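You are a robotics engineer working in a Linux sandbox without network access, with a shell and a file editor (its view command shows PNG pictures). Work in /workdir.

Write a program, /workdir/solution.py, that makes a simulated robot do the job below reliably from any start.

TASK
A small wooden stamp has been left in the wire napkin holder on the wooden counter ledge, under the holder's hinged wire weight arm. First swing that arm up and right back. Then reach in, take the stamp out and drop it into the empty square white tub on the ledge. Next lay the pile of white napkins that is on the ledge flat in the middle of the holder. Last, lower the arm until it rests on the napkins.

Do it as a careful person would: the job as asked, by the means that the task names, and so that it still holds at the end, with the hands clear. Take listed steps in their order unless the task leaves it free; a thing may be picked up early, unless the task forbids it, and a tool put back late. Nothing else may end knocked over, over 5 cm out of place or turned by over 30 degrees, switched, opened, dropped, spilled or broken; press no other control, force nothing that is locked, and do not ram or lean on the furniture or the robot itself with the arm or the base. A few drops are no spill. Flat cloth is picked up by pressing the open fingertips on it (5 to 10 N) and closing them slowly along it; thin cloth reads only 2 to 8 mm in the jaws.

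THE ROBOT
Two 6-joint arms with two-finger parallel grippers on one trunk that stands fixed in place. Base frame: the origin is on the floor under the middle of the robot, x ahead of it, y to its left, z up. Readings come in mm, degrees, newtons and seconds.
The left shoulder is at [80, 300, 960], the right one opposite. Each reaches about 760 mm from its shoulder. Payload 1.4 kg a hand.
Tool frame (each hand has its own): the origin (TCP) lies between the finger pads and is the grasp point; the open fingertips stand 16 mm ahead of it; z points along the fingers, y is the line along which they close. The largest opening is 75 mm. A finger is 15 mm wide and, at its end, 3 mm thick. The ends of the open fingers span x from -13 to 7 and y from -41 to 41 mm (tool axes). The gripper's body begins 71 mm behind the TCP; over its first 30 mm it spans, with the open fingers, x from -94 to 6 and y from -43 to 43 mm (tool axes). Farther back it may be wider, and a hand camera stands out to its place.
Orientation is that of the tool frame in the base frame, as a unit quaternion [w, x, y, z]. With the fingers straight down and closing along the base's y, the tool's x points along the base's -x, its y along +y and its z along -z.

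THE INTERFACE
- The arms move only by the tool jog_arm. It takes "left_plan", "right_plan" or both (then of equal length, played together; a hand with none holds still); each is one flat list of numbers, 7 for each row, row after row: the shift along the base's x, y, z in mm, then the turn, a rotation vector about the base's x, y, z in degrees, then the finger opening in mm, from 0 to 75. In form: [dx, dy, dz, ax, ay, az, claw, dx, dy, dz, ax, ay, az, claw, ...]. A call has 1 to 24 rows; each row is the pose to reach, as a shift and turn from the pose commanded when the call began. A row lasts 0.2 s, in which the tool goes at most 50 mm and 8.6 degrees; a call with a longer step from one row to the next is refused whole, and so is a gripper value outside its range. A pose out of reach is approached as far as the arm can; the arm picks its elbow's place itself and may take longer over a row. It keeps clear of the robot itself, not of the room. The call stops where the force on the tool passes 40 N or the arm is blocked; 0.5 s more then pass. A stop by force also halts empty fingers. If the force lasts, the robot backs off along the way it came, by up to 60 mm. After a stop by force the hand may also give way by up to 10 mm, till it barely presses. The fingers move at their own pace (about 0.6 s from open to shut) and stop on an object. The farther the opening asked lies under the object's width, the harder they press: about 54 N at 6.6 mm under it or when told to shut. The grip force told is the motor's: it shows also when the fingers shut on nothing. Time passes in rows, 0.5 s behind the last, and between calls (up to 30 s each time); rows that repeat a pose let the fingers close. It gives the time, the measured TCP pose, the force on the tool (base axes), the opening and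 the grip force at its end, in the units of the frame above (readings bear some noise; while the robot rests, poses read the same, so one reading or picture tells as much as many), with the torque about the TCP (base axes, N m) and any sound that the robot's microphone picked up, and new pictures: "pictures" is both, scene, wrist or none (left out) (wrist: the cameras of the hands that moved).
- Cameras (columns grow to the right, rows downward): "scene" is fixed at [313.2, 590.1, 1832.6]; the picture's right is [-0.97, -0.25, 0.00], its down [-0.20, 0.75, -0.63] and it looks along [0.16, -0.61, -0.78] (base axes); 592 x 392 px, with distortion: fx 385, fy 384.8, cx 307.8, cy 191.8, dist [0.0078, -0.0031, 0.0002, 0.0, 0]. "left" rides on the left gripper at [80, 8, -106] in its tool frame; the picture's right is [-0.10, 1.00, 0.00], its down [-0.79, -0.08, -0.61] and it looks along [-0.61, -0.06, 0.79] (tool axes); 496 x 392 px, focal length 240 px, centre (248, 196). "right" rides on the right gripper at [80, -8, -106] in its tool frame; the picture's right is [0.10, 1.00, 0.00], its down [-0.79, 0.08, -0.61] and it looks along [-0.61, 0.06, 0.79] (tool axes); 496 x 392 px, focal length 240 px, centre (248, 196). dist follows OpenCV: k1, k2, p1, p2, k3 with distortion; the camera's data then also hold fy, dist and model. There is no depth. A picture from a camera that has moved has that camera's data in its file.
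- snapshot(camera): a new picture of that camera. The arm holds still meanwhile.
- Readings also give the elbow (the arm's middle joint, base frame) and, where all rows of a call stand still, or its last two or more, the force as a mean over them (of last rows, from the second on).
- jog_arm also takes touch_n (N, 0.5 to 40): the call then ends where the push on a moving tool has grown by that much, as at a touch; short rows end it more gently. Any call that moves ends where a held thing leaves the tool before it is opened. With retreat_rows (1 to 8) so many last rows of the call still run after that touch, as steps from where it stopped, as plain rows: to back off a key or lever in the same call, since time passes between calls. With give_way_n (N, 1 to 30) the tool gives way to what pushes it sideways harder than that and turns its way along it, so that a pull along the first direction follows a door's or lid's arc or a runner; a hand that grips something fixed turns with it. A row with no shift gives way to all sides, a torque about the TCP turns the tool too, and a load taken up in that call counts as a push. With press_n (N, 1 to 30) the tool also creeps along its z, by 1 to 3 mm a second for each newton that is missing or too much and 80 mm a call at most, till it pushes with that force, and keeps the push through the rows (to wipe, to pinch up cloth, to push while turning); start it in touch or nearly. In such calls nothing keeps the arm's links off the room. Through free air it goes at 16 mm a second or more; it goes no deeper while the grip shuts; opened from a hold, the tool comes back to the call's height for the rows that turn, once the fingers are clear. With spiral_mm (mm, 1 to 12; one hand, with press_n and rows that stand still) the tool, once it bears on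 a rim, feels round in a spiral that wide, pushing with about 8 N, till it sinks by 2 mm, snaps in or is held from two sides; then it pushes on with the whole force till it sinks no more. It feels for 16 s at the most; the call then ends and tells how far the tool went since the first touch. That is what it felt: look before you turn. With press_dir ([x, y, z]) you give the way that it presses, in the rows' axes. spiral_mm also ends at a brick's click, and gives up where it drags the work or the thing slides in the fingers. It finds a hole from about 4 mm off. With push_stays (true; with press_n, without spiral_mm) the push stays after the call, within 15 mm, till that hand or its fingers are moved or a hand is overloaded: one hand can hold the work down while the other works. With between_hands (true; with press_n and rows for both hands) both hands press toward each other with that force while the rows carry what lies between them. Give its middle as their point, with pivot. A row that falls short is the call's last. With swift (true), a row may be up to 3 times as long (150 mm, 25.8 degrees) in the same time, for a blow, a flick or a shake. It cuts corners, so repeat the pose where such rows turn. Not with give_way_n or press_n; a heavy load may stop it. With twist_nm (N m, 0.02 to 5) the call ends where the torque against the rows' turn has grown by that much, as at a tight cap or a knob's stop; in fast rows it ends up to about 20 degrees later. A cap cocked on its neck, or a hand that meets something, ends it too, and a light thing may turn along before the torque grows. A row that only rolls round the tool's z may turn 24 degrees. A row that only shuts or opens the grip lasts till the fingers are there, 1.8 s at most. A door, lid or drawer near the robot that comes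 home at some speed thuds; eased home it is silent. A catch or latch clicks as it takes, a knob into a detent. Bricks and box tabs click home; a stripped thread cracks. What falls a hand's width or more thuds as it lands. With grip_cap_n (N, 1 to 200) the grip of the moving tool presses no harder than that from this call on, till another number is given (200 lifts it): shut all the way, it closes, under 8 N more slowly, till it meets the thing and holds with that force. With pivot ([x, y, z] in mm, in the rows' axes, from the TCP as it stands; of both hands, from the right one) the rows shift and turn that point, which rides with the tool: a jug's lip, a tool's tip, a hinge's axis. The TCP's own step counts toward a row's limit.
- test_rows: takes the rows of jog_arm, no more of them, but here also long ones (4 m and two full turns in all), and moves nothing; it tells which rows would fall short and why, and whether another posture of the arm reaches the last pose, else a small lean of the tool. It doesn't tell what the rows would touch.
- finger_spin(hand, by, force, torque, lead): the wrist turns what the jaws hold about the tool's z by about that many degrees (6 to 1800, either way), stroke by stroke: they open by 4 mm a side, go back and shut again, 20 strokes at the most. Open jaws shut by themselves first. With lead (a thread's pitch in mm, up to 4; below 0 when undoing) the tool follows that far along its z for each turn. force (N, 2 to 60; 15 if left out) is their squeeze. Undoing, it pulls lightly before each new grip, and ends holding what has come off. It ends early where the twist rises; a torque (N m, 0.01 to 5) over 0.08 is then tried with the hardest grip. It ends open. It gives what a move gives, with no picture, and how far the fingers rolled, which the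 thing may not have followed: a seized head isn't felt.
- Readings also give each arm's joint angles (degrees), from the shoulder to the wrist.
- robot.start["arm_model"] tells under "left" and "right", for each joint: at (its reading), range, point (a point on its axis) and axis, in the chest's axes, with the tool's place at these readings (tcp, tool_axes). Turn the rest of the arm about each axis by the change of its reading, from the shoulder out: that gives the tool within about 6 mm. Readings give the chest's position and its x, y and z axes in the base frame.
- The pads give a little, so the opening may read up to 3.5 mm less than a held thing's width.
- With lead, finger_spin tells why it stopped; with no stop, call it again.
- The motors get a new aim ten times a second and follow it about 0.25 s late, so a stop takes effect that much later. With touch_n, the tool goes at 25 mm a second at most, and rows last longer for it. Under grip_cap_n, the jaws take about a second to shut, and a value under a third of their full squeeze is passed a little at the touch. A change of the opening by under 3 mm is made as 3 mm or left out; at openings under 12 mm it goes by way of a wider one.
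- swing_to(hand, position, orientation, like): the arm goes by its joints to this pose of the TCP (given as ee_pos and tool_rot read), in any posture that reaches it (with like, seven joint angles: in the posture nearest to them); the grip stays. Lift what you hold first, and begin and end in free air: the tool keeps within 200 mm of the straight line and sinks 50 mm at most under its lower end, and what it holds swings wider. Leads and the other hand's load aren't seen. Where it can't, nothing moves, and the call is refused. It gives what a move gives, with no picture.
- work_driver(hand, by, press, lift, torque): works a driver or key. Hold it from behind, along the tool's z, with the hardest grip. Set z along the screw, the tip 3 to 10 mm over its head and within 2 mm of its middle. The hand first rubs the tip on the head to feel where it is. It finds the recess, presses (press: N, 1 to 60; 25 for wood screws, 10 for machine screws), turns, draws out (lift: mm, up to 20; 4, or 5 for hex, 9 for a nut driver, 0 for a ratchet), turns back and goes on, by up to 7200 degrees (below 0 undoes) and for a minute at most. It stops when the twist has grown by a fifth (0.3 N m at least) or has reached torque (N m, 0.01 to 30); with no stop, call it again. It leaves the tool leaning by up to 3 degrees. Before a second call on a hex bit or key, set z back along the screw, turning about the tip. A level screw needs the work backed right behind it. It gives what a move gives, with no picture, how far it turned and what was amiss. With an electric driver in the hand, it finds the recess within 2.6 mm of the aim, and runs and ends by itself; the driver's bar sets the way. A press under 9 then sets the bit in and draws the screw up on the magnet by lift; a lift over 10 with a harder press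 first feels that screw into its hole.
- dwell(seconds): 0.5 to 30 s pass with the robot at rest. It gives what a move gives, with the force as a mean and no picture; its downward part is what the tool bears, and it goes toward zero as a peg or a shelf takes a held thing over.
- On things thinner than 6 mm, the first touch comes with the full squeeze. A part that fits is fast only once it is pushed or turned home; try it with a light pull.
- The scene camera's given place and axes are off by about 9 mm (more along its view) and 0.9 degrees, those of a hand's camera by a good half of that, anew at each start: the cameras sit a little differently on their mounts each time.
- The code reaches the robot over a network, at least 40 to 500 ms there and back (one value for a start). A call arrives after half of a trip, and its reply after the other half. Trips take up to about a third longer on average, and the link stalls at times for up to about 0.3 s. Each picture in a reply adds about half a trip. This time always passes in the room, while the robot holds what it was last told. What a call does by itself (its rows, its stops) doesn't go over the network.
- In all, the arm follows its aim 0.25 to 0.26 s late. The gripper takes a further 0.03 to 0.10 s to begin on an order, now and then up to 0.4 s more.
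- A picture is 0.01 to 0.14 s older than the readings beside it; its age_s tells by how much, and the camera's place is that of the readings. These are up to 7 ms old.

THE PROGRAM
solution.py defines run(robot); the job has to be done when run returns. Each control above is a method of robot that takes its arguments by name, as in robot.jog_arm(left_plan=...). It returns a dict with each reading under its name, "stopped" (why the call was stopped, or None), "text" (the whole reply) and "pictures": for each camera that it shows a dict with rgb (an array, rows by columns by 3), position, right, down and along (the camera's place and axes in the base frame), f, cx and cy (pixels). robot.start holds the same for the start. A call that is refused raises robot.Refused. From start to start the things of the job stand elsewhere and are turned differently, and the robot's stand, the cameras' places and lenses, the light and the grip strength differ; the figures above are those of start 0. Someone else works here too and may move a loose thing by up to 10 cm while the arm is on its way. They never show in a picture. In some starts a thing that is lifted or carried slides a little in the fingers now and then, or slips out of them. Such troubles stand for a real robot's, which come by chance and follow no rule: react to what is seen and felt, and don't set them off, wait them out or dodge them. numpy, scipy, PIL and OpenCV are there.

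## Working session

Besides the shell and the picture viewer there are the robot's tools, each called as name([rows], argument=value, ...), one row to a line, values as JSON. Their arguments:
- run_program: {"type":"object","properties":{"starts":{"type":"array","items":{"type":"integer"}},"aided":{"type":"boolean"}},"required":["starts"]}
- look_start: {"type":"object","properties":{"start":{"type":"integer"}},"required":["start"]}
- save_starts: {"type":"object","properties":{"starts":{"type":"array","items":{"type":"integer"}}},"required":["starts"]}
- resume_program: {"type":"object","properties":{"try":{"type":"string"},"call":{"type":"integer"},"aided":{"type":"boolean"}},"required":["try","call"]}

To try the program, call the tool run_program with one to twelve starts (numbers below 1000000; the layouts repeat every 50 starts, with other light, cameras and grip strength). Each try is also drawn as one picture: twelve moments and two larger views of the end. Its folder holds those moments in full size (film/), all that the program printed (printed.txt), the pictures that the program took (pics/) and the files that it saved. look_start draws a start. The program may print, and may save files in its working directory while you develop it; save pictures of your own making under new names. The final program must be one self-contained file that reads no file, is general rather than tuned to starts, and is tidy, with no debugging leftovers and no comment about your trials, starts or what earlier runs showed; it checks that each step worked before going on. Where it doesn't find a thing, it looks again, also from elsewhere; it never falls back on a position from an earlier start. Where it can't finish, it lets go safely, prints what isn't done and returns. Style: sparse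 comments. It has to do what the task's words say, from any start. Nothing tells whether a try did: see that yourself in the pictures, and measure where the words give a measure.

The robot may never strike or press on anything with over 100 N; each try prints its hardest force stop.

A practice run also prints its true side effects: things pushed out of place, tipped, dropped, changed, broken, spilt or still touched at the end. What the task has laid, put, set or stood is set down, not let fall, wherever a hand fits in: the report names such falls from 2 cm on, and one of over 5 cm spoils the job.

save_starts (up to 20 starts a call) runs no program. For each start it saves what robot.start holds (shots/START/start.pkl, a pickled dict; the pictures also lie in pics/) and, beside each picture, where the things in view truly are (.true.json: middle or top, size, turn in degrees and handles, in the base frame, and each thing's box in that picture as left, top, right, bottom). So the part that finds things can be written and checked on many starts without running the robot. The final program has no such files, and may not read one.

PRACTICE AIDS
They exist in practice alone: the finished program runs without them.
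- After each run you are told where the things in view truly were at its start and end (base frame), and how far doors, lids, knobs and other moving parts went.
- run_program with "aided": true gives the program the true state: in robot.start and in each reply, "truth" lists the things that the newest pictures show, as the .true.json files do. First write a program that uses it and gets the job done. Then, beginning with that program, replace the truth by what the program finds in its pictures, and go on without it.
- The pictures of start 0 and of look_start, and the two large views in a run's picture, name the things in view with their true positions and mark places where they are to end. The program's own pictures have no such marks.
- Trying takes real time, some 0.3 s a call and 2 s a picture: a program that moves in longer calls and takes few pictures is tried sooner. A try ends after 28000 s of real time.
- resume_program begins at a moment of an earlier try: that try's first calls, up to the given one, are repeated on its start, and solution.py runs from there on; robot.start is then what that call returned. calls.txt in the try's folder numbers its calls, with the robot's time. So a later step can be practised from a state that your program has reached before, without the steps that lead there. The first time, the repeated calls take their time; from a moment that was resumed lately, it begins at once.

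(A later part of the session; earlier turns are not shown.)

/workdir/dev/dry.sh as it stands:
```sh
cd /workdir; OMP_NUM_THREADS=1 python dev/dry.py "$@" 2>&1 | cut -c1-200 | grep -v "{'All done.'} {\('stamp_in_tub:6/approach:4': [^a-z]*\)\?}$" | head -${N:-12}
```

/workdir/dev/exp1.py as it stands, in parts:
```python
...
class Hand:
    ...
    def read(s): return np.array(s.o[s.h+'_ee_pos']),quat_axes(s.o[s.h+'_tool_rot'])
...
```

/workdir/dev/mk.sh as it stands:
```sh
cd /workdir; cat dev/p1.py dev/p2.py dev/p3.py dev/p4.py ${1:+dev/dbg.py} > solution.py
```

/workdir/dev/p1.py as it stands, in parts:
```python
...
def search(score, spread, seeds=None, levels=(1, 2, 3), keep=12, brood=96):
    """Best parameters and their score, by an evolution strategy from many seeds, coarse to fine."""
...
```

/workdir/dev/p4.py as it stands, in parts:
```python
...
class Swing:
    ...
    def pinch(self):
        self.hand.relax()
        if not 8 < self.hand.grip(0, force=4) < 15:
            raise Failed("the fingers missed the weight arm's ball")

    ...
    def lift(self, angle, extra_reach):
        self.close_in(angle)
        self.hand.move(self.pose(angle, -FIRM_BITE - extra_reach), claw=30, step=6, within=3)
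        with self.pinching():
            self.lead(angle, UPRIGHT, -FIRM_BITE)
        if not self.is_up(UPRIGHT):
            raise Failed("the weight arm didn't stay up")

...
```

```bash
cd /workdir && head -c 28000 dev/p4.py
```

```text
BALL_GRIP = np.array([-1.5, 0, 11])
KNOB_GRIP, TIP_GRIP = np.array([-16, 0, -17]), np.array([-4, 0, 6])
FINGERTIPS = np.array([5, 0, 15])
RIGHT_BACK, UPRIGHT, ON_NAPKINS, RIGHT_DOWN = 96.5, 90.0, -19.0, -24.7
FIRM_BITE = 4
ARM_SEEN, STAMP_SEEN = 0.44, 0.24
KNOB_HEIGHT, NECK_HEIGHT, PAD_HEIGHT = 55, 34, 8
CARRY_HEIGHT = 178
PILE_HEIGHT = 16
PILE_BITE = 22
DRAG_FORCE = 5.0
DRAG_SLACK = 5.0
Grasp = namedtuple("Grasp", "pose offset claw cost")
Thing = namedtuple("Thing", "match least turns")
THINGS = {"holder": Thing(match_holder, 0.42, 1), "tub": Thing(match_tub, 0.55, 2), "pile": Thing(match_pile, 0.6, 4)}


def holding(point, axes, offset):
    """The tool pose with these axes that puts the tool's point offset on the given point."""
    return np.asarray(point, float) - axes @ offset, axes


def backed(pose, distance):
    return pose[0] - distance * pose[1][:, 2], pose[1]


def raised(pose, height):
    return pose[0] + [0, 0, height], pose[1]


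class Swing:
    """The hand's pose at the ball for each angle of the weight arm, with a heading that stays the same."""

    def __init__(self, job, hand):
        self.job, self.hand, self.top_shift = job, hand, np.zeros(3)
        for self.yaw, self.top_pitch in [(0, 10), (5, 5), (10, 5), (10, 0), (15, 0), (20, -3), (28, -3)]:
            for self.low_pitch in (35, 28, 20):
                if hand.reaches(*map(self.pose, (98, 60, 30, 0, -20))):
                    return
        raise Failed("the weight arm is out of reach")

    def pose(self, angle, back=0.0):
        axes = facing(-self.yaw * self.hand.side, np.interp(angle, [0, 90], [self.low_pitch, self.top_pitch]))
        ball = ball_place(angle) + self.top_shift * np.interp(angle, [10, 80], [0, 1])
        return holding(chain(self.job.holder, (ball, axes))[0], axes, BALL_GRIP + [0.4 * min(back, 0), 0, back])

    def sight(self, angle, back, aside=0):
        """Looks for the ball of the raised arm and notes its place; says whether it is there."""
        place, axes = self.pose(angle, back)
        self.hand.move((place + [0, aside, 0], axes), claw=55, step=12)
        arm = chain(self.job.holder, moved(arm_pose(angle), np.r_[self.top_shift, 0, 0, 0]))
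        shift, quality = self.hand.look().fit_arm(arm)
        if quality > ARM_SEEN:
            self.top_shift += shift
        return quality > ARM_SEEN

    def is_up(self, angle):
        return any(self.sight(angle, back, aside) for back, aside in [(42, 0), (35, 12), (50, -12)])

    def close_in(self, angle):
        self.top_shift[1:] = 0, 4
        self.job.approach(self.hand, "holder", [20, 120, 10], lambda: self.pose(angle, 40), claw=60)
        self.job.approach(self.hand, "holder", [10, 10, 4], lambda: self.pose(angle, 20), claw=45, step=10)

    def advance(self, first, last, drop=0):
        """Goes ahead at the top until the hand is held back, and takes that as the ball's distance."""
        way = self.job.holder[1][:, 0]
        if not self.hand.feel([raised(self.pose(RIGHT_BACK, back), -drop) for back in range(first, last - 20, -3)], way, 3.2):
            raise Failed("the weight arm's stop wasn't felt")
        self.top_shift[0] += (self.hand.pose()[0] - self.pose(RIGHT_BACK, last)[0]) @ way

    @contextmanager
    def pinch(self):
        self.hand.relax()
        if not 8 < self.hand.grip(0, force=4) < 15:
            raise Failed("the fingers missed the weight arm's ball")

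    @contextmanager
    def pinching(self):
        """Holds the ball for the length of the block, then lets go and backs off."""
        try:
            self.pinch()
            yield
        finally:
            self.hand.relax()
            self.hand.grip(35)
            self.hand.move(backed(self.hand.pose(), 38), step=12)

    def lead(self, start, end, back=0.0):
        angles = np.linspace(start, end, int(abs(end - start) / 4) + 2)
        self.hand.move(*(self.pose(angle, back) for angle in angles), step=12, free=False)
    def lift(self, angle, extra_reach):
        self.close_in(angle)
        self.hand.move(self.pose(angle, -FIRM_BITE - extra_reach), claw=30, step=6, within=3)
        with self.pinching():
            self.lead(angle, UPRIGHT, -FIRM_BITE)
        if not self.is_up(UPRIGHT):
            raise Failed("the weight arm didn't stay up")

    def push_back(self):
        hand = self.hand
        hand.grip(4, force=30)
        hand.move(raised(self.pose(UPRIGHT, 23), -2), step=6, within=2)
        self.advance(25, 13, drop=2)
        hand.move(self.pose(RIGHT_BACK, 30), step=8)
        if not self.is_up(RIGHT_BACK):
            raise Failed("the weight arm didn't stay back")
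        hand.move(self.pose(RIGHT_BACK, 110))

    def lower(self):
        hand = self.hand
        hand.move(self.pose(RIGHT_BACK, 100))
        if not (self.is_up(RIGHT_BACK) and self.sight(RIGHT_BACK, 24)):
            raise Failed("the raised weight arm is not in sight")
        hand.move(self.pose(RIGHT_BACK, 22), claw=34, step=6)
        self.advance(20, -1)
        with self.pinching():
            # Against the glass only the very tips get at the ball, so it is taken anew once it is clear.
            self.lead(RIGHT_BACK, UPRIGHT)
            hand.grip(20)
            hand.move(self.pose(UPRIGHT, -FIRM_BITE - 1), step=5, within=3, free=False)
            self.pinch()
            self.lead(UPRIGHT, -8, -FIRM_BITE)
            hand.feel([self.pose(angle, -FIRM_BITE) for angle in np.arange(-10, -27, -1.2)], np.array([0, 0, -1]), 3)


class Scoop:
    """Poses of a hand with one finger under the pile's near edge, for a pile that lies flat on base."""

    def __init__(self, hand, floor):
        self.hand = hand
        for self.tilt in (28, 23, 33):
            for self.heading in (0, -10, -20):
                if hand.reaches(self.propped(floor, self.tilt), raised(self.propped(floor, 12), 100)):
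                    return
        raise Failed("the holder is out of reach")

    def pose(self, base, fingertip, tilt, opening):
        axes = turn([0, tilt, 0]) @ facing(self.heading, 0, 90)
        return chain(base, holding(fingertip, axes, [0, -opening / 2, 16]))

    def propped(self, base, tilt):
        """Holding the pile tilted about its far edge."""
        return self.pose(base, [51, 0, 0] + turn([0, tilt, 0]) @ [PILE_BITE - 102, 0, 0], tilt, 16)

    def aloft(self, base):
        return raised(self.propped(base, 12), 112 - base[0][2])

    def take(self, base, still_there):
        hand = self.hand
        before, under = (self.pose(base, [x, 0, -18], 25, 60) for x in (-68, PILE_BITE - 51))
        hand.move(self.pose(base, [-72, 0, 10], 25, 60), before, claw=60, step=15, within=3)
        if not still_there():
            raise Failed("the napkins have been moved")
        hand.move(under, step=8, free=False)
        hand.move(self.propped(base, 25), step=6, free=False)
        if not 10 < hand.grip(0, force=30) < 20:
            hand.grip(60)
            hand.move(under, before, step=8)
            raise Failed("the fingers missed the napkins")
        hand.move(raised(self.propped(base, 25), 15), step=10)

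    def lay(self, base):
        hand, tilt = self.hand, self.tilt
        hand.move(self.aloft(base), raised(self.propped(base, tilt), 25), step=12)
        hand.move(raised(self.propped(base, tilt), 8), step=8, free=False)
        hand.move(self.propped(base, tilt), step=4, free=False)
        hand.grip(50)
        hand.move(self.pose(base, [PILE_BITE - 53, 0, 9], tilt, 50), step=5, free=False)
        hand.move(self.pose(base, [-59, 0, 9], tilt, 50), step=5, free=False)
        hand.move(self.pose(base, [-90, 0, 40], tilt, 50), self.pose(base, [-120, 30, 110], tilt, 50), step=15)


class Job:
    def __init__(self, robot):
        self.left, self.right = self.hands = Hand(robot, "left"), Hand(robot, "right")
        self.spots, self.votes = {}, {}
        self.swing = self.scoop = self.put_back = None
        self.stamp_grip, self.stamp_pitch, self.lowest_angle = KNOB_GRIP, 45, RIGHT_DOWN

    @property
    def holder(self):
        return standing(self.spots["holder"])

    def inside(self, spots):
        return chain(self.holder, standing(spots, FLOOR))

    def locate(self, hand, name, span):
        """Notes where a thing is. Its quarter turns look much alike, so earlier looks have a say in those."""
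        thing, view = THINGS[name], hand.look()
        fits = view.fit(thing.match, self.spots[name], span, thing.turns)
        votes = np.array([fit.score for fit in fits])
        if np.linalg.norm((fits[0].spot - self.spots[name])[:2]) < 30:
            votes += 0.7 * self.votes.get(name, 0)
        spot, view.pose, quality, _ = fits[votes.argmax()]
        expected = np.linalg.norm((spot - self.spots[name])[:2]) < 15
        if quality < thing.least * (0.7 if expected else 1):
            raise Failed(f"the {name} is not in sight")
        self.spots[name], self.votes[name] = spot, np.roll(votes, -votes.argmax())
        hand.believe(view.pose)
        return view

    def approach(self, hand, name, span, pose, **options):
        """Goes to a pose by a thing and looks, until the thing is where it was last seen."""
        for _ in range(4):
            before = self.spots[name]
            hand.move(pose(), **options)
            view = self.locate(hand, name, span)
            if np.linalg.norm((self.spots[name] - before)[:2]) < 15:
                return view
        raise Failed(f"the {name} doesn't stay in its place")

    def view_holder(self, hand, attempt=0):
        x, y, z, yaw = [(-115, 45, 135, 18), (-120, 90, 140, 32), (-130, 10, 135, 5)][attempt % 3]
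        place = np.array([x, y * hand.side, z])
        self.park_all(but=hand)
        hand.move(hand.choose(chain(self.holder, (place, facing(-yaw * hand.side, pitch))) for pitch in range(48, 20, -3)), claw=75)
        return self.locate(hand, "holder", [20, 120, 10])

    def view_side(self, hand, name, attempt=0):
        y = self.spots["holder"][1] + hand.side * (280, 200, 380)[attempt % 3]
        self.park_all(but=hand)
        hand.move(hand.choose((np.array([-140, y, CARRY_HEIGHT]), facing(0, pitch)) for pitch in range(50, 20, -5)))
        self.spots[name] = np.array([0, y, 0])
        return self.locate(hand, name, [70, 200, 45])

    def park_all(self, but=None):
        for hand in self.hands:
            place = np.array([330, 300 * hand.side, 1135.0])
            if hand is not but and not hand.holds() and np.linalg.norm(hand.reading()[0] - place) > 30:
                hand.claw = 75
                hand.follow([(place, facing(0, 50))], 40, True)

    def survey(self, attempt):
        for hand in self.hands:
            way_up = [(np.array([x, 300 * hand.side, z]), facing(0, pitch)) for x, z, pitch in [(285, 1000, 85), (300, 1115, 62)]]
            if hand.reading()[0][2] < 1000:
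                hand.follow(way_up, 40, True)
        self.view_from_both_sides(0, attempt)
        middle = self.left.as_read(self.holder)[0][1]
        if abs(middle) > 25:
            self.view_from_both_sides(middle, attempt)
        self.swing = Swing(self, self.left if middle > 0 else self.right)

    def view_from_both_sides(self, middle, attempt):
        fits = []
        x, y, yaw = [(390, 180, 28), (370, 240, 35), (380, 150, 15)][attempt % 3]
        for hand in self.hands:
            hand.follow([(np.array([x, middle + y * hand.side, 1135]), facing(-yaw * hand.side, 48))], 40, True)
        for hand in self.hands:
            hand.frame = np.array([560.0, middle, 955]), np.eye(3)
            fits += hand.look().fit(match_holder, np.zeros(3), [10, 220, 4], doubt=np.array([35, 0.2, 12, 3, 3, 5]))
        best = max(fits, key=lambda fit: fit.quality)
        if best.quality < THINGS["holder"].least:
            raise Failed("the holder is not in sight")
        self.spots["holder"] = best.spot
        self.align([fit.pose for fit in fits])

    def align(self, poses):
        """Turns the ledge frame so that it agrees with both hands' distances from the ledge."""
        read = self.left.reading()[0] - self.right.reading()[0]
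        ahead = poses[0][0][0] - poses[1][0][0]
        yaw = np.degrees(np.arcsin(ahead / np.linalg.norm(read[:2])) - np.arctan2(read[0], read[1]))
        for hand, pose in zip(self.hands, poses):
            hand.frame = hand.frame[0], yawed(yaw)
            hand.believe(pose)

    def arm_lies_at(self, view, angle):
        shift, quality = view.fit_arm(chain(self.holder, arm_pose(angle)))
        return quality > ARM_SEEN and np.linalg.norm(shift) < 10

    def raise_arm(self, attempt):
        view = self.view_holder(self.swing.hand, attempt)
        spot, quality = view.find(match_stamp, self.inside, np.zeros(3), [60, 85, 45])
        on_stamp = quality > STAMP_SEEN and abs(spot[1]) < 20
        angle = np.degrees(np.arctan2(FLOOR + 69.5 - HINGE[2], HINGE[0] - 15 - spot[0])) if on_stamp else self.lowest_angle
        if not attempt or self.arm_lies_at(view, angle) or not self.swing.is_up(UPRIGHT):
            self.swing.lift(angle, (0, 2, -2, 4)[attempt % 4])
        self.swing.push_back()

    def carrying(self, place, steeper=0):
        choices = [facing(yaw, pitch) for pitch in range(self.stamp_pitch + steeper, 0, -3) for yaw in (5, 15, -10, 30)]
        return self.right.choose(holding(place, axes, self.stamp_grip) for axes in choices)

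    def find_stamp(self, view):
        """The stamp's spot in the holder's frame, and whether it lies on its side."""
        def find(lying):
            guess = np.array([0, view.pose[0][1] - self.spots["holder"][1], 0])
            return view.find(match_stamp, lambda spots: chain(self.holder, stamp_pose(spots, lying)), guess, [75, 150, 180], 30000)

        (upright, quality), (lying, lying_quality) = find(False), find(True)
        if lying_quality - 0.1 > max(quality, STAMP_SEEN):
            return lying, True
        if quality < STAMP_SEEN:
            raise Failed("the stamp is not in sight")
        return upright, False

    def stamp_grasp(self, view):
        """A steep grasp clear of the holder's hoops: by the knob, or by the pad or both ends of a lying stamp."""
        spot, lying = self.find_stamp(view)
        place, axes = chain(self.holder, stamp_pose(spot, lying))
        grasps = []
        for yaw in range(-40, 41, 10):
            askew = abs((yaw - spot[2] + 90) % 180 - 90)
            if not lying:
                offset, height, claw, cost = KNOB_GRIP, KNOB_HEIGHT, 60, 0.15 * abs(yaw - 10)
            elif askew < 65:
                offset, height, claw, cost = TIP_GRIP, PAD_HEIGHT, 58, askew
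            else:
                offset, height, claw, cost = TIP_GRIP, NECK_HEIGHT, 75, 130 - askew
            sin, cos = np.sin(np.radians(yaw)), np.cos(np.radians(yaw))
            y = place[1] + height * axes[1, 2] - self.spots["holder"][1]
            room = min(abs(abs(y - back * sin) - 101) - (claw / 2 + thick) * cos for back, thick in [(-10, 3), (25, 10), (55, 22)])
            grasps += [Grasp(holding(place + height * axes[:, 2], facing(yaw, pitch), offset), offset, claw, cost - pitch - 3 * min(room, 6))
                       for pitch in range(30 if lying else 18, 43, 4) if room > -12]
        for grasp in sorted(grasps, key=lambda grasp: grasp.cost):
            if self.right.reaches(grasp.pose):
                return grasp
        raise Failed("the fingers can't get at the stamp")

    def take_stamp(self, view):
        hand = self.right
        near = backed(self.stamp_grasp(view).pose, 65)
        hand.move(backed(near, 65), raised(near, max(0, 92 - near[0][2])))
        pose, self.stamp_grip, claw, _ = self.stamp_grasp(self.locate(hand, "holder", [20, 120, 10]))
        hand.move(backed(pose, 55), pose, claw=claw, step=10, within=3.5)
        hand.relax()
        if hand.grip(0, force=12) < 14:
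            hand.grip(claw)
            raise Failed("the fingers missed the stamp")
        self.stamp_pitch = round(np.degrees(np.arcsin(-pose[1][2, 2])))
        clear = backed(pose, 25 + max(0, pose[0][0]))
        above = self.carrying([-15, clear[0][1], CARRY_HEIGHT])
        self.put_back = lambda: (hand.move(above, clear, pose, step=15), hand.grip(claw))
        hand.move(clear, step=10)
        hand.move(above, step=20, within=6)

    def drop_stamp(self):
        hand = self.right

        def over_tub(height):
            return self.carrying(standing(self.spots["tub"], height)[0] + [8, 0, 0], 14)

        self.approach(hand, "tub", [50, 120, 45], lambda: self.carrying([-55, self.spots["tub"][1] + 25, CARRY_HEIGHT], 20), step=20)
        if not hand.holds():
            raise Failed("the stamp slipped out of the fingers")
        pitch = np.arcsin(-over_tub(100)[1][2, 2])
        hand.move(over_tub(172), over_tub(113 + (5 - self.stamp_grip[0] - 52 * np.sin(pitch)) / np.cos(pitch)), step=10)
        hand.relax()
        hand.grip(min(75, float(hand.value("width")) + 10))
        hand.move(over_tub(172), step=15)

    def stamp_in_tub(self):
        hand = self.right

        def pose():
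            place = standing(self.spots["tub"], 175)[0] + [-25, 25, 0]
            return hand.choose((place, facing(yaw, pitch, -90)) for pitch in range(60, 5, -5) for yaw in (0, 15))
        return self.approach(hand, "tub", [40, 100, 20], pose, claw=75).coloured_share(standing(self.spots["tub"])) > 0.012

    def bin_stamp(self, attempt):
        hand = self.right
        self.view_side(hand, "tub", attempt)
        if hand.holds() or not (attempt and self.stamp_in_tub()):
            if not hand.holds():
                self.take_stamp(self.view_side(hand, "tub", 1) if attempt % 3 == 2 else self.view_holder(hand, attempt))
            self.drop_stamp()
            if not self.stamp_in_tub():
                raise Failed("the stamp is not in the tub")

    def drag(self, target):
        """Presses both fingertips on the pile and slides it over the ledge toward the target spot."""
        hand, start = self.left, self.spots["pile"]

        def path(pose):
            grip = chain(inverse(standing(start)), pose)
            return [chain(standing(spot), grip) for spot in np.linspace(start, end, 5)]

        # Only steep fingers bring their pads down on the paper, and they have to stay over the ledge.
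        for ahead, pitch in [(5, 60), (5, 57), (5, 54), (-15, 57), (-30, 57), (-30, 54), (-42, 54), (-42, 51)]:
            end = np.r_[max(target[0] - DRAG_SLACK, -59 - ahead), target[1:]]
            touch = holding(standing(start, PILE_HEIGHT)[0] + [ahead, 0, 0], facing((start[2] - end[2]) / 2, pitch), FINGERTIPS)
            if hand.reaches(raised(touch, 10), raised(path(touch)[-1], 10)):
                break
        else:
            raise Failed("the napkins are out of reach")
        hand.move(backed(touch, 35), raised(touch, 8), claw=min(70, 95 + 1.5 * ahead), step=12, within=3)
        hand.press([touch], [0, 0, -DRAG_FORCE])
        if self.pile_stays():
            way = (end - start) * [1, 1, 0]
            hand.press(path((hand.pose()[0], touch[1])), DRAG_FORCE * (0.55 * way / np.linalg.norm(way) - [0, 0, 1]))
            self.spots["pile"] = end
        hand.relax()
        hand.move(raised(hand.pose(), 10), backed(raised(hand.pose(), 10), 20), step=8)

    def pile_stays(self):
        fit, = self.left.look().fit(match_pile, self.spots["pile"], [60, 110, 20])
        return fit.quality > 0.45 and np.linalg.norm((fit.spot - self.spots["pile"])[:2]) < 18

    def slide_to_edge(self):
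        """Squares the pile up and slides it until it overhangs enough to get a finger under it."""
        def viewpoint():
            place = standing(self.spots["pile"], 90)[0] - [45, 0, 0]
            return self.left.choose((place, facing(0, pitch)) for pitch in range(58, 20, -4))

        lane = self.spots["holder"][1] + 260
        for _ in range(7):
            self.approach(self.left, "pile", [60, 110, 45], viewpoint, claw=75)
            x, y, yaw = self.spots["pile"]
            skew = square(yaw)
            if -66 < x < -55 and abs(skew) < 12:
                return
            if abs(skew) > 20 or abs(skew) > 10 and x < -45:
                self.drag(np.array([-35, lane + np.copysign(45, lane - y), yaw - 1.1 * skew]))
            else:
                self.drag(np.array([-59, np.clip(y, lane - 20, lane + 40), yaw - 1.1 * skew]))
        raise Failed("the napkins would not slide to the ledge's edge")

    def take_pile(self):
        hand = self.left
        scoop = self.scoop = Scoop(hand, raised(self.holder, FLOOR))

        def base():
            return standing([*self.spots["pile"][:2], square(self.spots["pile"][2])])

        hand.move(scoop.pose(base(), [-85, 0, 35], 30, 75))
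        self.locate(hand, "pile", [30, 110, 10])
        if self.spots["pile"][0] > -52:
            raise Failed("the napkins don't overhang the ledge")
        scoop.take(base(), self.pile_stays)
        middle = standing([-10, self.spots["pile"][1], 0])
        self.put_back = lambda: scoop.lay(middle)
        hand.move(raised(scoop.propped(middle, 18), 25), scoop.aloft(middle), step=15)

    def pile_in_holder(self, hand, attempt):
        spot, quality = self.view_holder(hand, attempt).find(match_pile, self.inside, np.zeros(3), [50, 55, 180])
        return spot if quality > 0.5 else None

    def nudge(self, hand, spot):
        """Pushes the pile toward the holder's middle with the shut fingertips."""
        way = np.array([1, 0, 0] if -spot[0] > abs(spot[1]) else [0, -np.sign(spot[1]), 0])
        touch = np.array([spot[0] - 15 * abs(way[1]), spot[1], FLOOR + 8]) - 56 * way
        start, end = np.clip(touch - 12 * way, [-150, -100, 0], 100), touch - (spot @ way) * way
        choices = [facing(-yaw * way[1], pitch) for yaw in (40, 30, 20) for pitch in (36, 30, 25)]
        pose = hand.choose(chain(self.holder, holding(start, axes, FINGERTIPS)) for axes in choices)
        hand.move(backed(pose, 90), claw=0, step=20)
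        hand.move(backed(pose, 30), step=10, within=4)
        hand.move(pose, (pose[0] + self.holder[1] @ (end - start), pose[1]), pose, step=5, free=False)
        hand.move(backed(pose, 90), step=12)

    def centre_pile(self, attempt):
        hand = self.left
        for _ in range(6):
            spot = self.pile_in_holder(hand, attempt)
            if spot is None:
                raise Failed("the napkins don't lie flat in the holder")
            if max(-spot[0], abs(spot[1])) < 12:
                return
            if -spot[0] > abs(spot[1]) or spot[1] * hand.side < 0:
                self.nudge(hand, spot)
            else:
                hand = self.right if hand is self.left else self.left
        raise Failed("the napkins would not slide to the middle of the holder")

    def lay_pile(self, attempt):
        hand = self.left
        may_be_in = attempt or self.lowest_angle == ON_NAPKINS
        if not hand.holds() and (not may_be_in or self.pile_in_holder(hand, attempt) is None):
            self.view_side(hand, "pile", attempt)
            self.slide_to_edge()
            self.take_pile()
        if hand.holds():
            self.approach(hand, "holder", [20, 120, 10], lambda: self.scoop.aloft(self.inside([-8, (0, 20, 40)[attempt % 3], 0])), step=20)
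            self.scoop.lay(self.inside([-8, 0, 0]))
        self.centre_pile(attempt)
        self.lowest_angle = ON_NAPKINS

    def lower_arm(self, attempt):
        swing = self.swing
        view = self.view_holder(swing.hand, attempt)
        if attempt and self.arm_lies_at(view, ON_NAPKINS):
            return
        if attempt and swing.is_up(UPRIGHT):
            swing.push_back()
        swing.close_in(10)
        swing.lower()
        if not self.arm_lies_at(self.view_holder(swing.hand, attempt), ON_NAPKINS):
            raise Failed("the weight arm doesn't rest on the napkins")

    def check_pile(self, attempt):
        spot = self.pile_in_holder(self.swing.hand, attempt)
        if spot is None or max(-spot[0], abs(spot[1])) > 16:
            raise Failed("the napkins are no longer in the middle of the holder")

    def withdraw(self):
        """Takes empty hands away from the ledge, and lifts a loaded one clear."""
        if not self.swing:
            return
        for hand in self.hands:
            if hand.pose()[0][0] > -190:
                with suppress(Failed):
                    (x, y, z), axes = clear = (raised if hand.holds() else backed)(hand.pose(), 50)
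                    if z < 130 or not hand.holds():
                        hand.move(clear, step=12)
                    hand.move((np.array([min(x, -110), y, CARRY_HEIGHT]), axes), step=20)
        with suppress(Failed):
            self.park_all()

    def finish(self):
        if any(hand.holds() for hand in self.hands) and self.put_back:
            with suppress(Failed):
                self.put_back()
            self.withdraw()
        elif self.swing:
            with suppress(Failed):
                self.park_all()

    def work(self, *steps):
        """Does the steps in turn, with several attempts at each; returns those that remain undone."""
        for done, step in enumerate(steps):
            for attempt in range(6):
                try:
                    step(attempt)
                    break
                except Failed as trouble:
                    print(trouble)
                    self.withdraw()
            else:
                return steps[done:]
        return ()


def run(robot):
    job = Job(robot)
    undone = job.work(job.survey, job.raise_arm, job.bin_stamp, job.lay_pile, job.lower_arm)
    if not undone and job.work(job.check_pile):
        undone = job.work(job.raise_arm, job.lay_pile, job.lower_arm, job.check_pile)
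    job.finish()
    print("Not done: " + ", ".join(step.__name__.replace("_", " ") for step in undone) if undone else "All done.")
```

```bash
cd /workdir && tail -c +28001 dev/p4.py
```

```text
(no output)
```

```bash
cd /workdir && python - <<'E'
import re
p='dev/p4.py'; s=open(p).read()
s=s.replace("    @contextmanager\n    def pinch(self):","    def pinch(self):")
s=s.replace("step=12, free=False)\n    def lift(","step=12, free=False)\n\n    def lift(")
open(p,'w').write(s)
p='dev/p1.py'; s=open(p).read()
if not s.startswith('"""'):
    s='''"""Raises the napkin holder's weight arm, drops the stamp into the tub, lays the napkins in and lowers the arm.

Things are found by fitting their shapes to the hand cameras' pictures. Places are in mm in the ledge frame:
its origin is on the middle line of the ledge's top, x points away from the robot and z up.
"""
'''+s
open(p,'w').write(s)
E
sh dev/mk.sh && python - <<'E'
import ast,re,collections
src=open('/workdir/solution.py').read()
t=ast.parse(src)
words=collections.Counter(re.findall(r'[A-Za-z_]\w*',src))
for n in ast.walk(t):
    if isinstance(n,(ast.FunctionDef,ast.ClassDef)) and words[n.name]<2: print('unused def',n.name)
    if isinstance(n,ast.Name) and isinstance(n.ctx,ast.Store) and words[n.id]<2: print('unused name',n.id)
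    if isinstance(n,ast.Attribute) and isinstance(n.ctx,ast.Store) and words[n.attr]<2: print('unused attr',n.attr)
    if isinstance(n,ast.FunctionDef):
        used={m.id for m in ast.walk(n) if isinstance(m,ast.Name)}
        for a in n.args.args:
            if a.arg not in used and a.arg!='self': print('unused arg',n.name,a.arg)
print(max(map(len,src.splitlines())), len(src.splitlines()))
print([l for l in src.splitlines() if re.search(r'truth|open\(|pickle|imwrite|debug|dbg',l)])
E
python -m pyflakes solution.py 2>&1 | head; time sh dev/dry.sh
```

```text
unused def run
141 1116
[]
python3.13: No module named pyflakes
real	0m24.992s
user	0m44.429s
sys	0m0.094s
```

run_program(starts=[211,212,213,214,215,216,217,218,219,220,221,222], aided=false)

```text
start 211: the program ran to its end; ended at 290 s after 142 calls; force stops 0; side effects: none; picture: runs/026_start211/film.png
truly, at the start (base frame, mm): napkin weight arm middle [555.0, -23.0, 1045.0], turned to 32.1 degrees (shut 0.0, open 130.0); loyalty stamp middle [547.0, -34.0, 1010.0], turned 5.0 degrees; plastic tub middle [556.0, -309.0, 1012.0], turned -14.0 degrees; napkin pile middle [507.0, 267.0, 970.0], turned 56.0 degrees; wire napkin holder middle [549.0, -23.0, 1007.0], turned 5.0 degrees; tip tin middle [648.0, 393.0, 929.0], turned -45.0 degrees; oil bottle middle [692.0, 245.0, 959.0], turned 5.0 degrees; vinegar bottle middle [665.0, 155.0, 995.0], turned -50.0 degrees
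truly, at the end (base frame, mm): napkin weight arm middle [562.0, -24.0, 1014.0], turned to 5.8 degrees (shut 0.0, open 130.0); loyalty stamp middle [541.0, -317.0, 1000.0], turned 15.0 degrees; plastic tub middle [555.0, -311.0, 1012.0], turned -13.0 degrees; napkin pile middle [547.0, -27.0, 984.0], turned 94.0 degrees; wire napkin holder middle [552.0, -24.0, 1007.0], turned 5.0 degrees; tip tin middle [648.0, 393.0, 929.0], turned -45.0 degrees; vinegar bottle middle [665.0, 155.0, 995.0], turned -50.0 degrees; oil bottle middle [692.0, 245.0, 959.0], turned 5.0 degrees
truly, parts that move: napkin weight arm turns from 0 (shut) to 130 (open) degrees: 32.1 at the start, 5.8 to 120.8 on the way, 5.8 at the end
All done.

start 212: the program ran to its end; ended at 271 s after 142 calls; force stops 0; side effects: none; picture: runs/026_start212/film.png
truly, at the start (base frame, mm): napkin weight arm middle [522.0, 71.0, 1045.0], turned to 32.1 degrees (shut 0.0, open 130.0); loyalty stamp middle [514.0, 60.0, 1010.0], turned 4.0 degrees; plastic tub middle [528.0, -197.0, 1012.0], turned -137.0 degrees; napkin pile middle [460.0, 456.0, 970.0], turned 50.0 degrees; wire napkin holder middle [516.0, 71.0, 1007.0], turned 4.0 degrees; vinegar bottle middle [637.0, 246.0, 995.0], turned -51.0 degrees; oil bottle middle [666.0, 335.0, 959.0], turned 4.0 degrees; tip tin middle [627.0, 484.0, 929.0], turned -46.0 degrees; salmon tin middle [720.0, 219.0, 886.0], turned -62.0 degrees; salmon tin middle [718.0, 219.0, 925.0], turned -21.0 degrees; salmon tin middle [718.0, 219.0, 964.0], turned -18.0 degrees; salmon tin middle [719.0, 219.0, 1003.0], turned -28.0 degrees; salmon tin middle [718.0, 219.0, 1042.0], turned -53.0 degrees; sauce bottle middle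 [749.0, 316.0, 984.0], turned -46.0 degrees
truly, at the end (base frame, mm): napkin weight arm middle [531.0, 71.0, 1014.0], turned to 5.8 degrees (shut 0.0, open 130.0); loyalty stamp middle [512.0, -204.0, 1000.0], turned 5.0 degrees; plastic tub middle [527.0, -199.0, 1012.0], turned -137.0 degrees; napkin pile middle [520.0, 68.0, 984.0], turned 93.0 degrees; wire napkin holder middle [522.0, 70.0, 1007.0], turned 4.0 degrees; vinegar bottle middle [637.0, 246.0, 995.0], turned -51.0 degrees; oil bottle middle [666.0, 335.0, 959.0], turned 4.0 degrees; salmon tin middle [719.0, 219.0, 1120.0], turned -3.0 degrees; salmon tin middle [720.0, 219.0, 1081.0], turned -86.0 degrees; salmon tin middle [718.0, 219.0, 1042.0], turned -53.0 degrees; tip tin middle [627.0, 484.0, 929.0], turned -46.0 degrees; salmon tin middle [719.0, 219.0, 1003.0], turned -28.0 degrees; salmon tin middle [718.0, 219.0, 964.0], turned -18.0 degrees; salmon tin middle [718.0, 219.0, 925.0], turned -21.0 degrees
truly, parts that move: napkin weight arm turns from 0 (shut) to 130 (open) degrees: 32.1 at the start, 5.8 to 120.8 on the way, 5.8 at the end
All done.

start 213: the program ran to its end; ended at 318 s after 146 calls; force stops 0; side effects: none; picture: runs/026_start213/film.png
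truly, at the start (base frame, mm): napkin weight arm middle [603.0, 62.0, 1034.0], turned to 32.1 degrees (shut 0.0, open 130.0); loyalty stamp middle [595.0, 51.0, 998.0], turned 3.0 degrees; plastic tub middle [594.0, -137.0, 1000.0], turned 168.0 degrees; napkin pile middle [607.0, 259.0, 958.0], turned 92.0 degrees; wire napkin holder middle [597.0, 62.0, 995.0], turned 3.0 degrees; vinegar bottle middle [722.0, 234.0, 983.0], turned -52.0 degrees; oil bottle middle [753.0, 322.0, 947.0], turned 3.0 degrees; tip tin middle [717.0, 472.0, 917.0], turned -47.0 degrees; salmon tin middle [803.0, 206.0, 913.0], turned -22.0 degrees; salmon tin middle [803.0, 206.0, 952.0], turned -20.0 degrees; salmon tin middle [804.0, 206.0, 991.0], turned -29.0 degrees; salmon tin middle [803.0, 206.0, 1030.0], turned -54.0 degrees; sauce bottle middle [836.0, 302.0, 972.0], turned -47.0 degrees
truly, at the end (base frame, mm): napkin weight arm middle [611.0, 60.0, 1002.0], turned to 5.8 degrees (shut 0.0, open 130.0); loyalty stamp middle [575.0, -143.0, 988.0], turned 25.0 degrees; plastic tub middle [594.0, -137.0, 1000.0], turned 168.0 degrees; napkin pile middle [598.0, 52.0, 972.0], turned 90.0 degrees; wire napkin holder middle [601.0, 59.0, 995.0], turned 3.0 degrees; vinegar bottle middle [722.0, 234.0, 983.0], turned -52.0 degrees
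truly, parts that move: napkin weight arm turns from 0 (shut) to 130 (open) degrees: 32.1 at the start, 5.8 to 121.8 on the way, 5.8 at the end
All done.

start 214: the program ran to its end; ended at 294 s after 146 calls; force stops 0; side effects: none; picture: runs/026_start214/film.png
truly, at the start (base frame, mm): napkin weight arm middle [583.0, -22.0, 1047.0], turned to 32.1 degrees (shut 0.0, open 130.0); loyalty stamp middle [573.0, -31.0, 1011.0], turned -7.0 degrees; plastic tub middle [541.0, -288.0, 1013.0], turned -110.0 degrees; napkin pile middle [583.0, 270.0, 971.0], turned -46.0 degrees; wire napkin holder middle [577.0, -21.0, 1009.0], turned -7.0 degrees; tip tin middle [761.0, 365.0, 931.0], turned -57.0 degrees; vinegar bottle middle [728.0, 129.0, 996.0], turned -62.0 degrees; oil bottle middle [773.0, 211.0, 961.0], turned -7.0 degrees
truly, at the end (base frame, mm): napkin weight arm middle [592.0, -23.0, 1015.0], turned to 5.8 degrees (shut 0.0, open 130.0); loyalty stamp middle [530.0, -290.0, 1001.0], turned 9.0 degrees; plastic tub middle [541.0, -288.0, 1013.0], turned -110.0 degrees; napkin pile middle [582.0, -24.0, 985.0], turned -10.0 degrees; wire napkin holder middle [583.0, -22.0, 1009.0], turned -7.0 degrees
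truly, parts that move: napkin weight arm turns from 0 (shut) to 130 (open) degrees: 32.1 at the start, 5.8 to 121.3 on the way, 5.8 at the end
All done.

start 215: the program ran to its end; ended at 265 s after 139 calls; force stops 0; side effects: none; picture: runs/026_start215/film.png
truly, at the start (base frame, mm): napkin weight arm middle [588.0, -23.0, 1039.0], turned to 32.1 degrees (shut 0.0, open 130.0); loyalty stamp middle [579.0, -32.0, 1003.0], turned -6.0 degrees; plastic tub middle [539.0, -258.0, 1005.0], turned -108.0 degrees; napkin pile middle [591.0, 348.0, 963.0], turned -85.0 degrees; wire napkin holder middle [582.0, -22.0, 1000.0], turned -6.0 degrees; tip tin middle [758.0, 368.0, 923.0], turned -56.0 degrees; vinegar bottle middle [730.0, 131.0, 988.0], turned -61.0 degrees; oil bottle middle [773.0, 214.0, 953.0], turned -6.0 degrees
truly, at the end (base frame, mm): napkin weight arm middle [598.0, -22.0, 1007.0], turned to 5.8 degrees (shut 0.0, open 130.0); loyalty stamp middle [526.0, -265.0, 993.0], turned 6.0 degrees; plastic tub middle [537.0, -261.0, 1005.0], turned -106.0 degrees; napkin pile middle [587.0, -30.0, 977.0], turned -98.0 degrees; wire napkin holder middle [589.0, -21.0, 1000.0], turned -5.0 degrees
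truly, parts that move: napkin weight arm turns from 0 (shut) to 130 (open) degrees: 32.1 at the start, 5.8 to 122.3 on the way, 5.8 at the end
All done.

start 216: the program ran to its end; ended at 258 s after 130 calls; force stops 0; side effects: none; picture: runs/026_start216/film.png
truly, at the start (base frame, mm): napkin weight arm middle [611.0, 4.0, 1033.0], turned to 32.1 degrees (shut 0.0, open 130.0); loyalty stamp middle [603.0, -6.0, 997.0], turned 1.0 degrees; plastic tub middle [617.0, -329.0, 999.0], turned -17.0 degrees; napkin pile middle [601.0, 197.0, 957.0], turned 164.0 degrees; wire napkin holder middle [605.0, 4.0, 995.0], turned 1.0 degrees; tip tin middle [737.0, 411.0, 917.0], turned -49.0 degrees; vinegar bottle middle [735.0, 173.0, 982.0], turned -54.0 degrees; salmon tin middle [815.0, 142.0, 913.0], turned -24.0 degrees; salmon tin middle [816.0, 142.0, 874.0], turned -65.0 degrees
truly, at the end (base frame, mm): napkin weight arm middle [624.0, 1.0, 1001.0], turned to 5.8 degrees (shut 0.0, open 130.0); loyalty stamp middle [606.0, -332.0, 987.0], turned -8.0 degrees; plastic tub middle [617.0, -329.0, 999.0], turned -17.0 degrees; napkin pile middle [616.0, -2.0, 971.0], turned 176.0 degrees; wire napkin holder middle [615.0, 1.0, 995.0], turned -2.0 degrees
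truly, parts that move: napkin weight arm turns from 0 (shut) to 130 (open) degrees: 32.1 at the start, 5.8 to 119.9 on the way, 5.8 at the end
All done.

start 217: the program ran to its end; ended at 320 s after 144 calls; force stops 0; side effects: none; picture: runs/026_start217/film.png
truly, at the start (base frame, mm): napkin weight arm middle [559.0, -46.0, 1035.0], turned to 32.1 degrees (shut 0.0, open 130.0); loyalty stamp middle [549.0, -55.0, 1000.0], turned -5.0 degrees; plastic tub middle [532.0, -397.0, 1002.0], turned -18.0 degrees; napkin pile middle [560.0, 284.0, 960.0], turned -40.0 degrees; wire napkin holder middle [553.0, -45.0, 997.0], turned -5.0 degrees; tip tin middle [722.0, 348.0, 919.0], turned -55.0 degrees; vinegar bottle middle [698.0, 111.0, 985.0], turned -60.0 degrees; oil bottle middle [740.0, 195.0, 949.0], turned -5.0 degrees
truly, at the end (base frame, mm): napkin weight arm middle [569.0, -46.0, 1004.0], turned to 5.8 degrees (shut 0.0, open 130.0); loyalty stamp middle [520.0, -404.0, 990.0], turned 3.0 degrees; plastic tub middle [532.0, -398.0, 1002.0], turned -17.0 degrees; napkin pile middle [560.0, -47.0, 974.0], turned -6.0 degrees; wire napkin holder middle [560.0, -45.0, 997.0], turned -4.0 degrees
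truly, parts that move: napkin weight arm turns from 0 (shut) to 130 (open) degrees: 32.1 at the start, 5.8 to 120.9 on the way, 5.8 at the end
All done.

start 218: the program ran to its end; ended at 279 s after 146 calls; force stops 0; side effects: none; picture: runs/026_start218/film.png
truly, at the start (base frame, mm): napkin weight arm middle [598.0, 72.0, 1043.0], turned to 32.1 degrees (shut 0.0, open 130.0); loyalty stamp middle [590.0, 61.0, 1007.0], turned 2.0 degrees; plastic tub middle [625.0, -140.0, 1009.0], turned 173.0 degrees; napkin pile middle [570.0, 335.0, 967.0], turned 62.0 degrees; wire napkin holder middle [592.0, 71.0, 1004.0], turned 2.0 degrees; vinegar bottle middle [720.0, 242.0, 992.0], turned -53.0 degrees; oil bottle middle [752.0, 330.0, 956.0], turned 2.0 degrees; tip tin middle [717.0, 480.0, 926.0], turned -48.0 degrees; salmon tin middle [800.0, 213.0, 961.0], turned -20.0 degrees; salmon tin middle [800.0, 213.0, 1000.0], turned -30.0 degrees; salmon tin middle [800.0, 213.0, 1039.0], turned -55.0 degrees; sauce bottle middle [834.0, 309.0, 981.0], turned -48.0 degrees
truly, at the end (base frame, mm): napkin weight arm middle [609.0, 71.0, 1011.0], turned to 5.8 degrees (shut 0.0, open 130.0); loyalty stamp middle [605.0, -136.0, 997.0], turned 28.0 degrees; plastic tub middle [625.0, -140.0, 1009.0], turned 174.0 degrees; napkin pile middle [601.0, 70.0, 981.0], turned 89.0 degrees; wire napkin holder middle [599.0, 70.0, 1004.0], turned 2.0 degrees; vinegar bottle middle [720.0, 242.0, 992.0], turned -53.0 degrees
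truly, parts that move: napkin weight arm turns from 0 (shut) to 130 (open) degrees: 32.1 at the start, 5.8 to 120.4 on the way, 5.8 at the end
All done.

start 219: the program ran to its end; ended at 267 s after 136 calls; force stops 0; side effects: none; picture: runs/026_start219/film.png
truly, at the start (base frame, mm): napkin weight arm middle [609.0, -36.0, 1044.0], turned to 32.1 degrees (shut 0.0, open 130.0); loyalty stamp middle [600.0, -46.0, 1008.0], turned 0.0 degrees; plastic tub middle [608.0, -310.0, 1010.0], turned 52.0 degrees; napkin pile middle [562.0, 230.0, 968.0], turned -172.0 degrees; wire napkin holder middle [602.0, -36.0, 1006.0], turned 0.0 degrees; tip tin middle [739.0, 369.0, 928.0], turned -50.0 degrees; vinegar bottle middle [735.0, 131.0, 993.0], turned -55.0 degrees; oil bottle middle [770.0, 218.0, 958.0], turned 0.0 degrees
truly, at the end (base frame, mm): napkin weight arm middle [619.0, -36.0, 1012.0], turned to 5.8 degrees (shut 0.0, open 130.0); loyalty stamp middle [601.0, -317.0, 998.0], turned 12.0 degrees; plastic tub middle [606.0, -313.0, 1010.0], turned 52.0 degrees; napkin pile middle [608.0, -37.0, 982.0], turned 179.0 degrees; wire napkin holder middle [609.0, -36.0, 1006.0], turned 0.0 degrees
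truly, parts that move: napkin weight arm turns from 0 (shut) to 130 (open) degrees: 32.1 at the start, 5.8 to 121 on the way, 5.8 at the end
All done.

start 220: the program ran to its end; ended at 306 s after 143 calls; force stops 0; side effects: none; picture: runs/026_start220/film.png
truly, at the start (base frame, mm): napkin weight arm middle [587.0, 4.0, 1030.0], turned to 32.1 degrees (shut 0.0, open 130.0); loyalty stamp middle [579.0, -7.0, 994.0], turned 2.0 degrees; plastic tub middle [615.0, -277.0, 996.0], turned 87.0 degrees; napkin pile middle [557.0, 343.0, 954.0], turned -29.0 degrees; wire napkin holder middle [581.0, 3.0, 991.0], turned 2.0 degrees; tip tin middle [707.0, 412.0, 914.0], turned -48.0 degrees; vinegar bottle middle [709.0, 174.0, 979.0], turned -53.0 degrees; oil bottle middle [741.0, 262.0, 944.0], turned 2.0 degrees
truly, at the end (base frame, mm): napkin weight arm middle [597.0, 2.0, 998.0], turned to 5.8 degrees (shut 0.0, open 130.0); plastic tub middle [615.0, -278.0, 996.0], turned 87.0 degrees; napkin pile middle [590.0, 0.0, 968.0], turned -2.0 degrees; wire napkin holder middle [588.0, 2.0, 991.0], turned 1.0 degrees; vinegar bottle middle [709.0, 174.0, 979.0], turned -53.0 degrees
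truly, parts that move: napkin weight arm turns from 0 (shut) to 130 (open) degrees: 32.1 at the start, 5.8 to 120.7 on the way, 5.8 at the end
All done.

start 221: the program ran to its end; ended at 279 s after 141 calls; force stops 0; side effects: none; picture: runs/026_start221/film.png
truly, at the start (base frame, mm): napkin weight arm middle [538.0, -71.0, 1040.0], turned to 32.1 degrees (shut 0.0, open 130.0); loyalty stamp middle [529.0, -81.0, 1005.0], turned -5.0 degrees; plastic tub middle [487.0, -434.0, 1007.0], turned -123.0 degrees; napkin pile middle [566.0, 223.0, 965.0], turned -95.0 degrees; wire napkin holder middle [532.0, -71.0, 1002.0], turned -5.0 degrees; tip tin middle [702.0, 322.0, 924.0], turned -55.0 degrees; vinegar bottle middle [678.0, 85.0, 990.0], turned -60.0 degrees; oil bottle middle [720.0, 168.0, 954.0], turned -5.0 degrees
truly, at the end (base frame, mm): napkin weight arm middle [547.0, -70.0, 1009.0], turned to 5.8 degrees (shut 0.0, open 130.0); loyalty stamp middle [478.0, -441.0, 995.0], turned 13.0 degrees; plastic tub middle [484.0, -437.0, 1007.0], turned -122.0 degrees; napkin pile middle [543.0, -74.0, 979.0], turned -96.0 degrees; wire napkin holder middle [538.0, -69.0, 1002.0], turned -4.0 degrees; tip tin middle [702.0, 322.0, 924.0], turned -55.0 degrees
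truly, parts that move: napkin weight arm turns from 0 (shut) to 130 (open) degrees: 32.1 at the start, 5.7 to 120.7 on the way, 5.8 at the end
All done.

start 222: the program ran to its end; ended at 297 s after 137 calls; force stops 0; side effects: none; picture: runs/026_start222/film.png
truly, at the start (base frame, mm): napkin weight arm middle [565.0, -76.0, 1036.0], turned to 32.1 degrees (shut 0.0, open 130.0); loyalty stamp middle [556.0, -86.0, 1000.0], turned -4.0 degrees; plastic tub middle [542.0, -315.0, 1002.0], turned 179.0 degrees; napkin pile middle [535.0, 104.0, 960.0], turned -79.0 degrees; wire napkin holder middle [559.0, -76.0, 997.0], turned -4.0 degrees; tip tin middle [724.0, 319.0, 920.0], turned -54.0 degrees; oil bottle middle [744.0, 166.0, 950.0], turned -4.0 degrees; vinegar bottle middle [703.0, 81.0, 985.0], turned -59.0 degrees
truly, at the end (base frame, mm): napkin weight arm middle [576.0, -74.0, 1004.0], turned to 5.8 degrees (shut 0.0, open 130.0); loyalty stamp middle [525.0, -323.0, 990.0], turned 10.0 degrees; plastic tub middle [542.0, -315.0, 1002.0], turned 179.0 degrees; napkin pile middle [565.0, -77.0, 974.0], turned -95.0 degrees; wire napkin holder middle [566.0, -74.0, 997.0], turned -4.0 degrees
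truly, parts that move: napkin weight arm turns from 0 (shut) to 130 (open) degrees: 32.1 at the start, 5.8 to 119.5 on the way, 5.8 at the end
All done.
```

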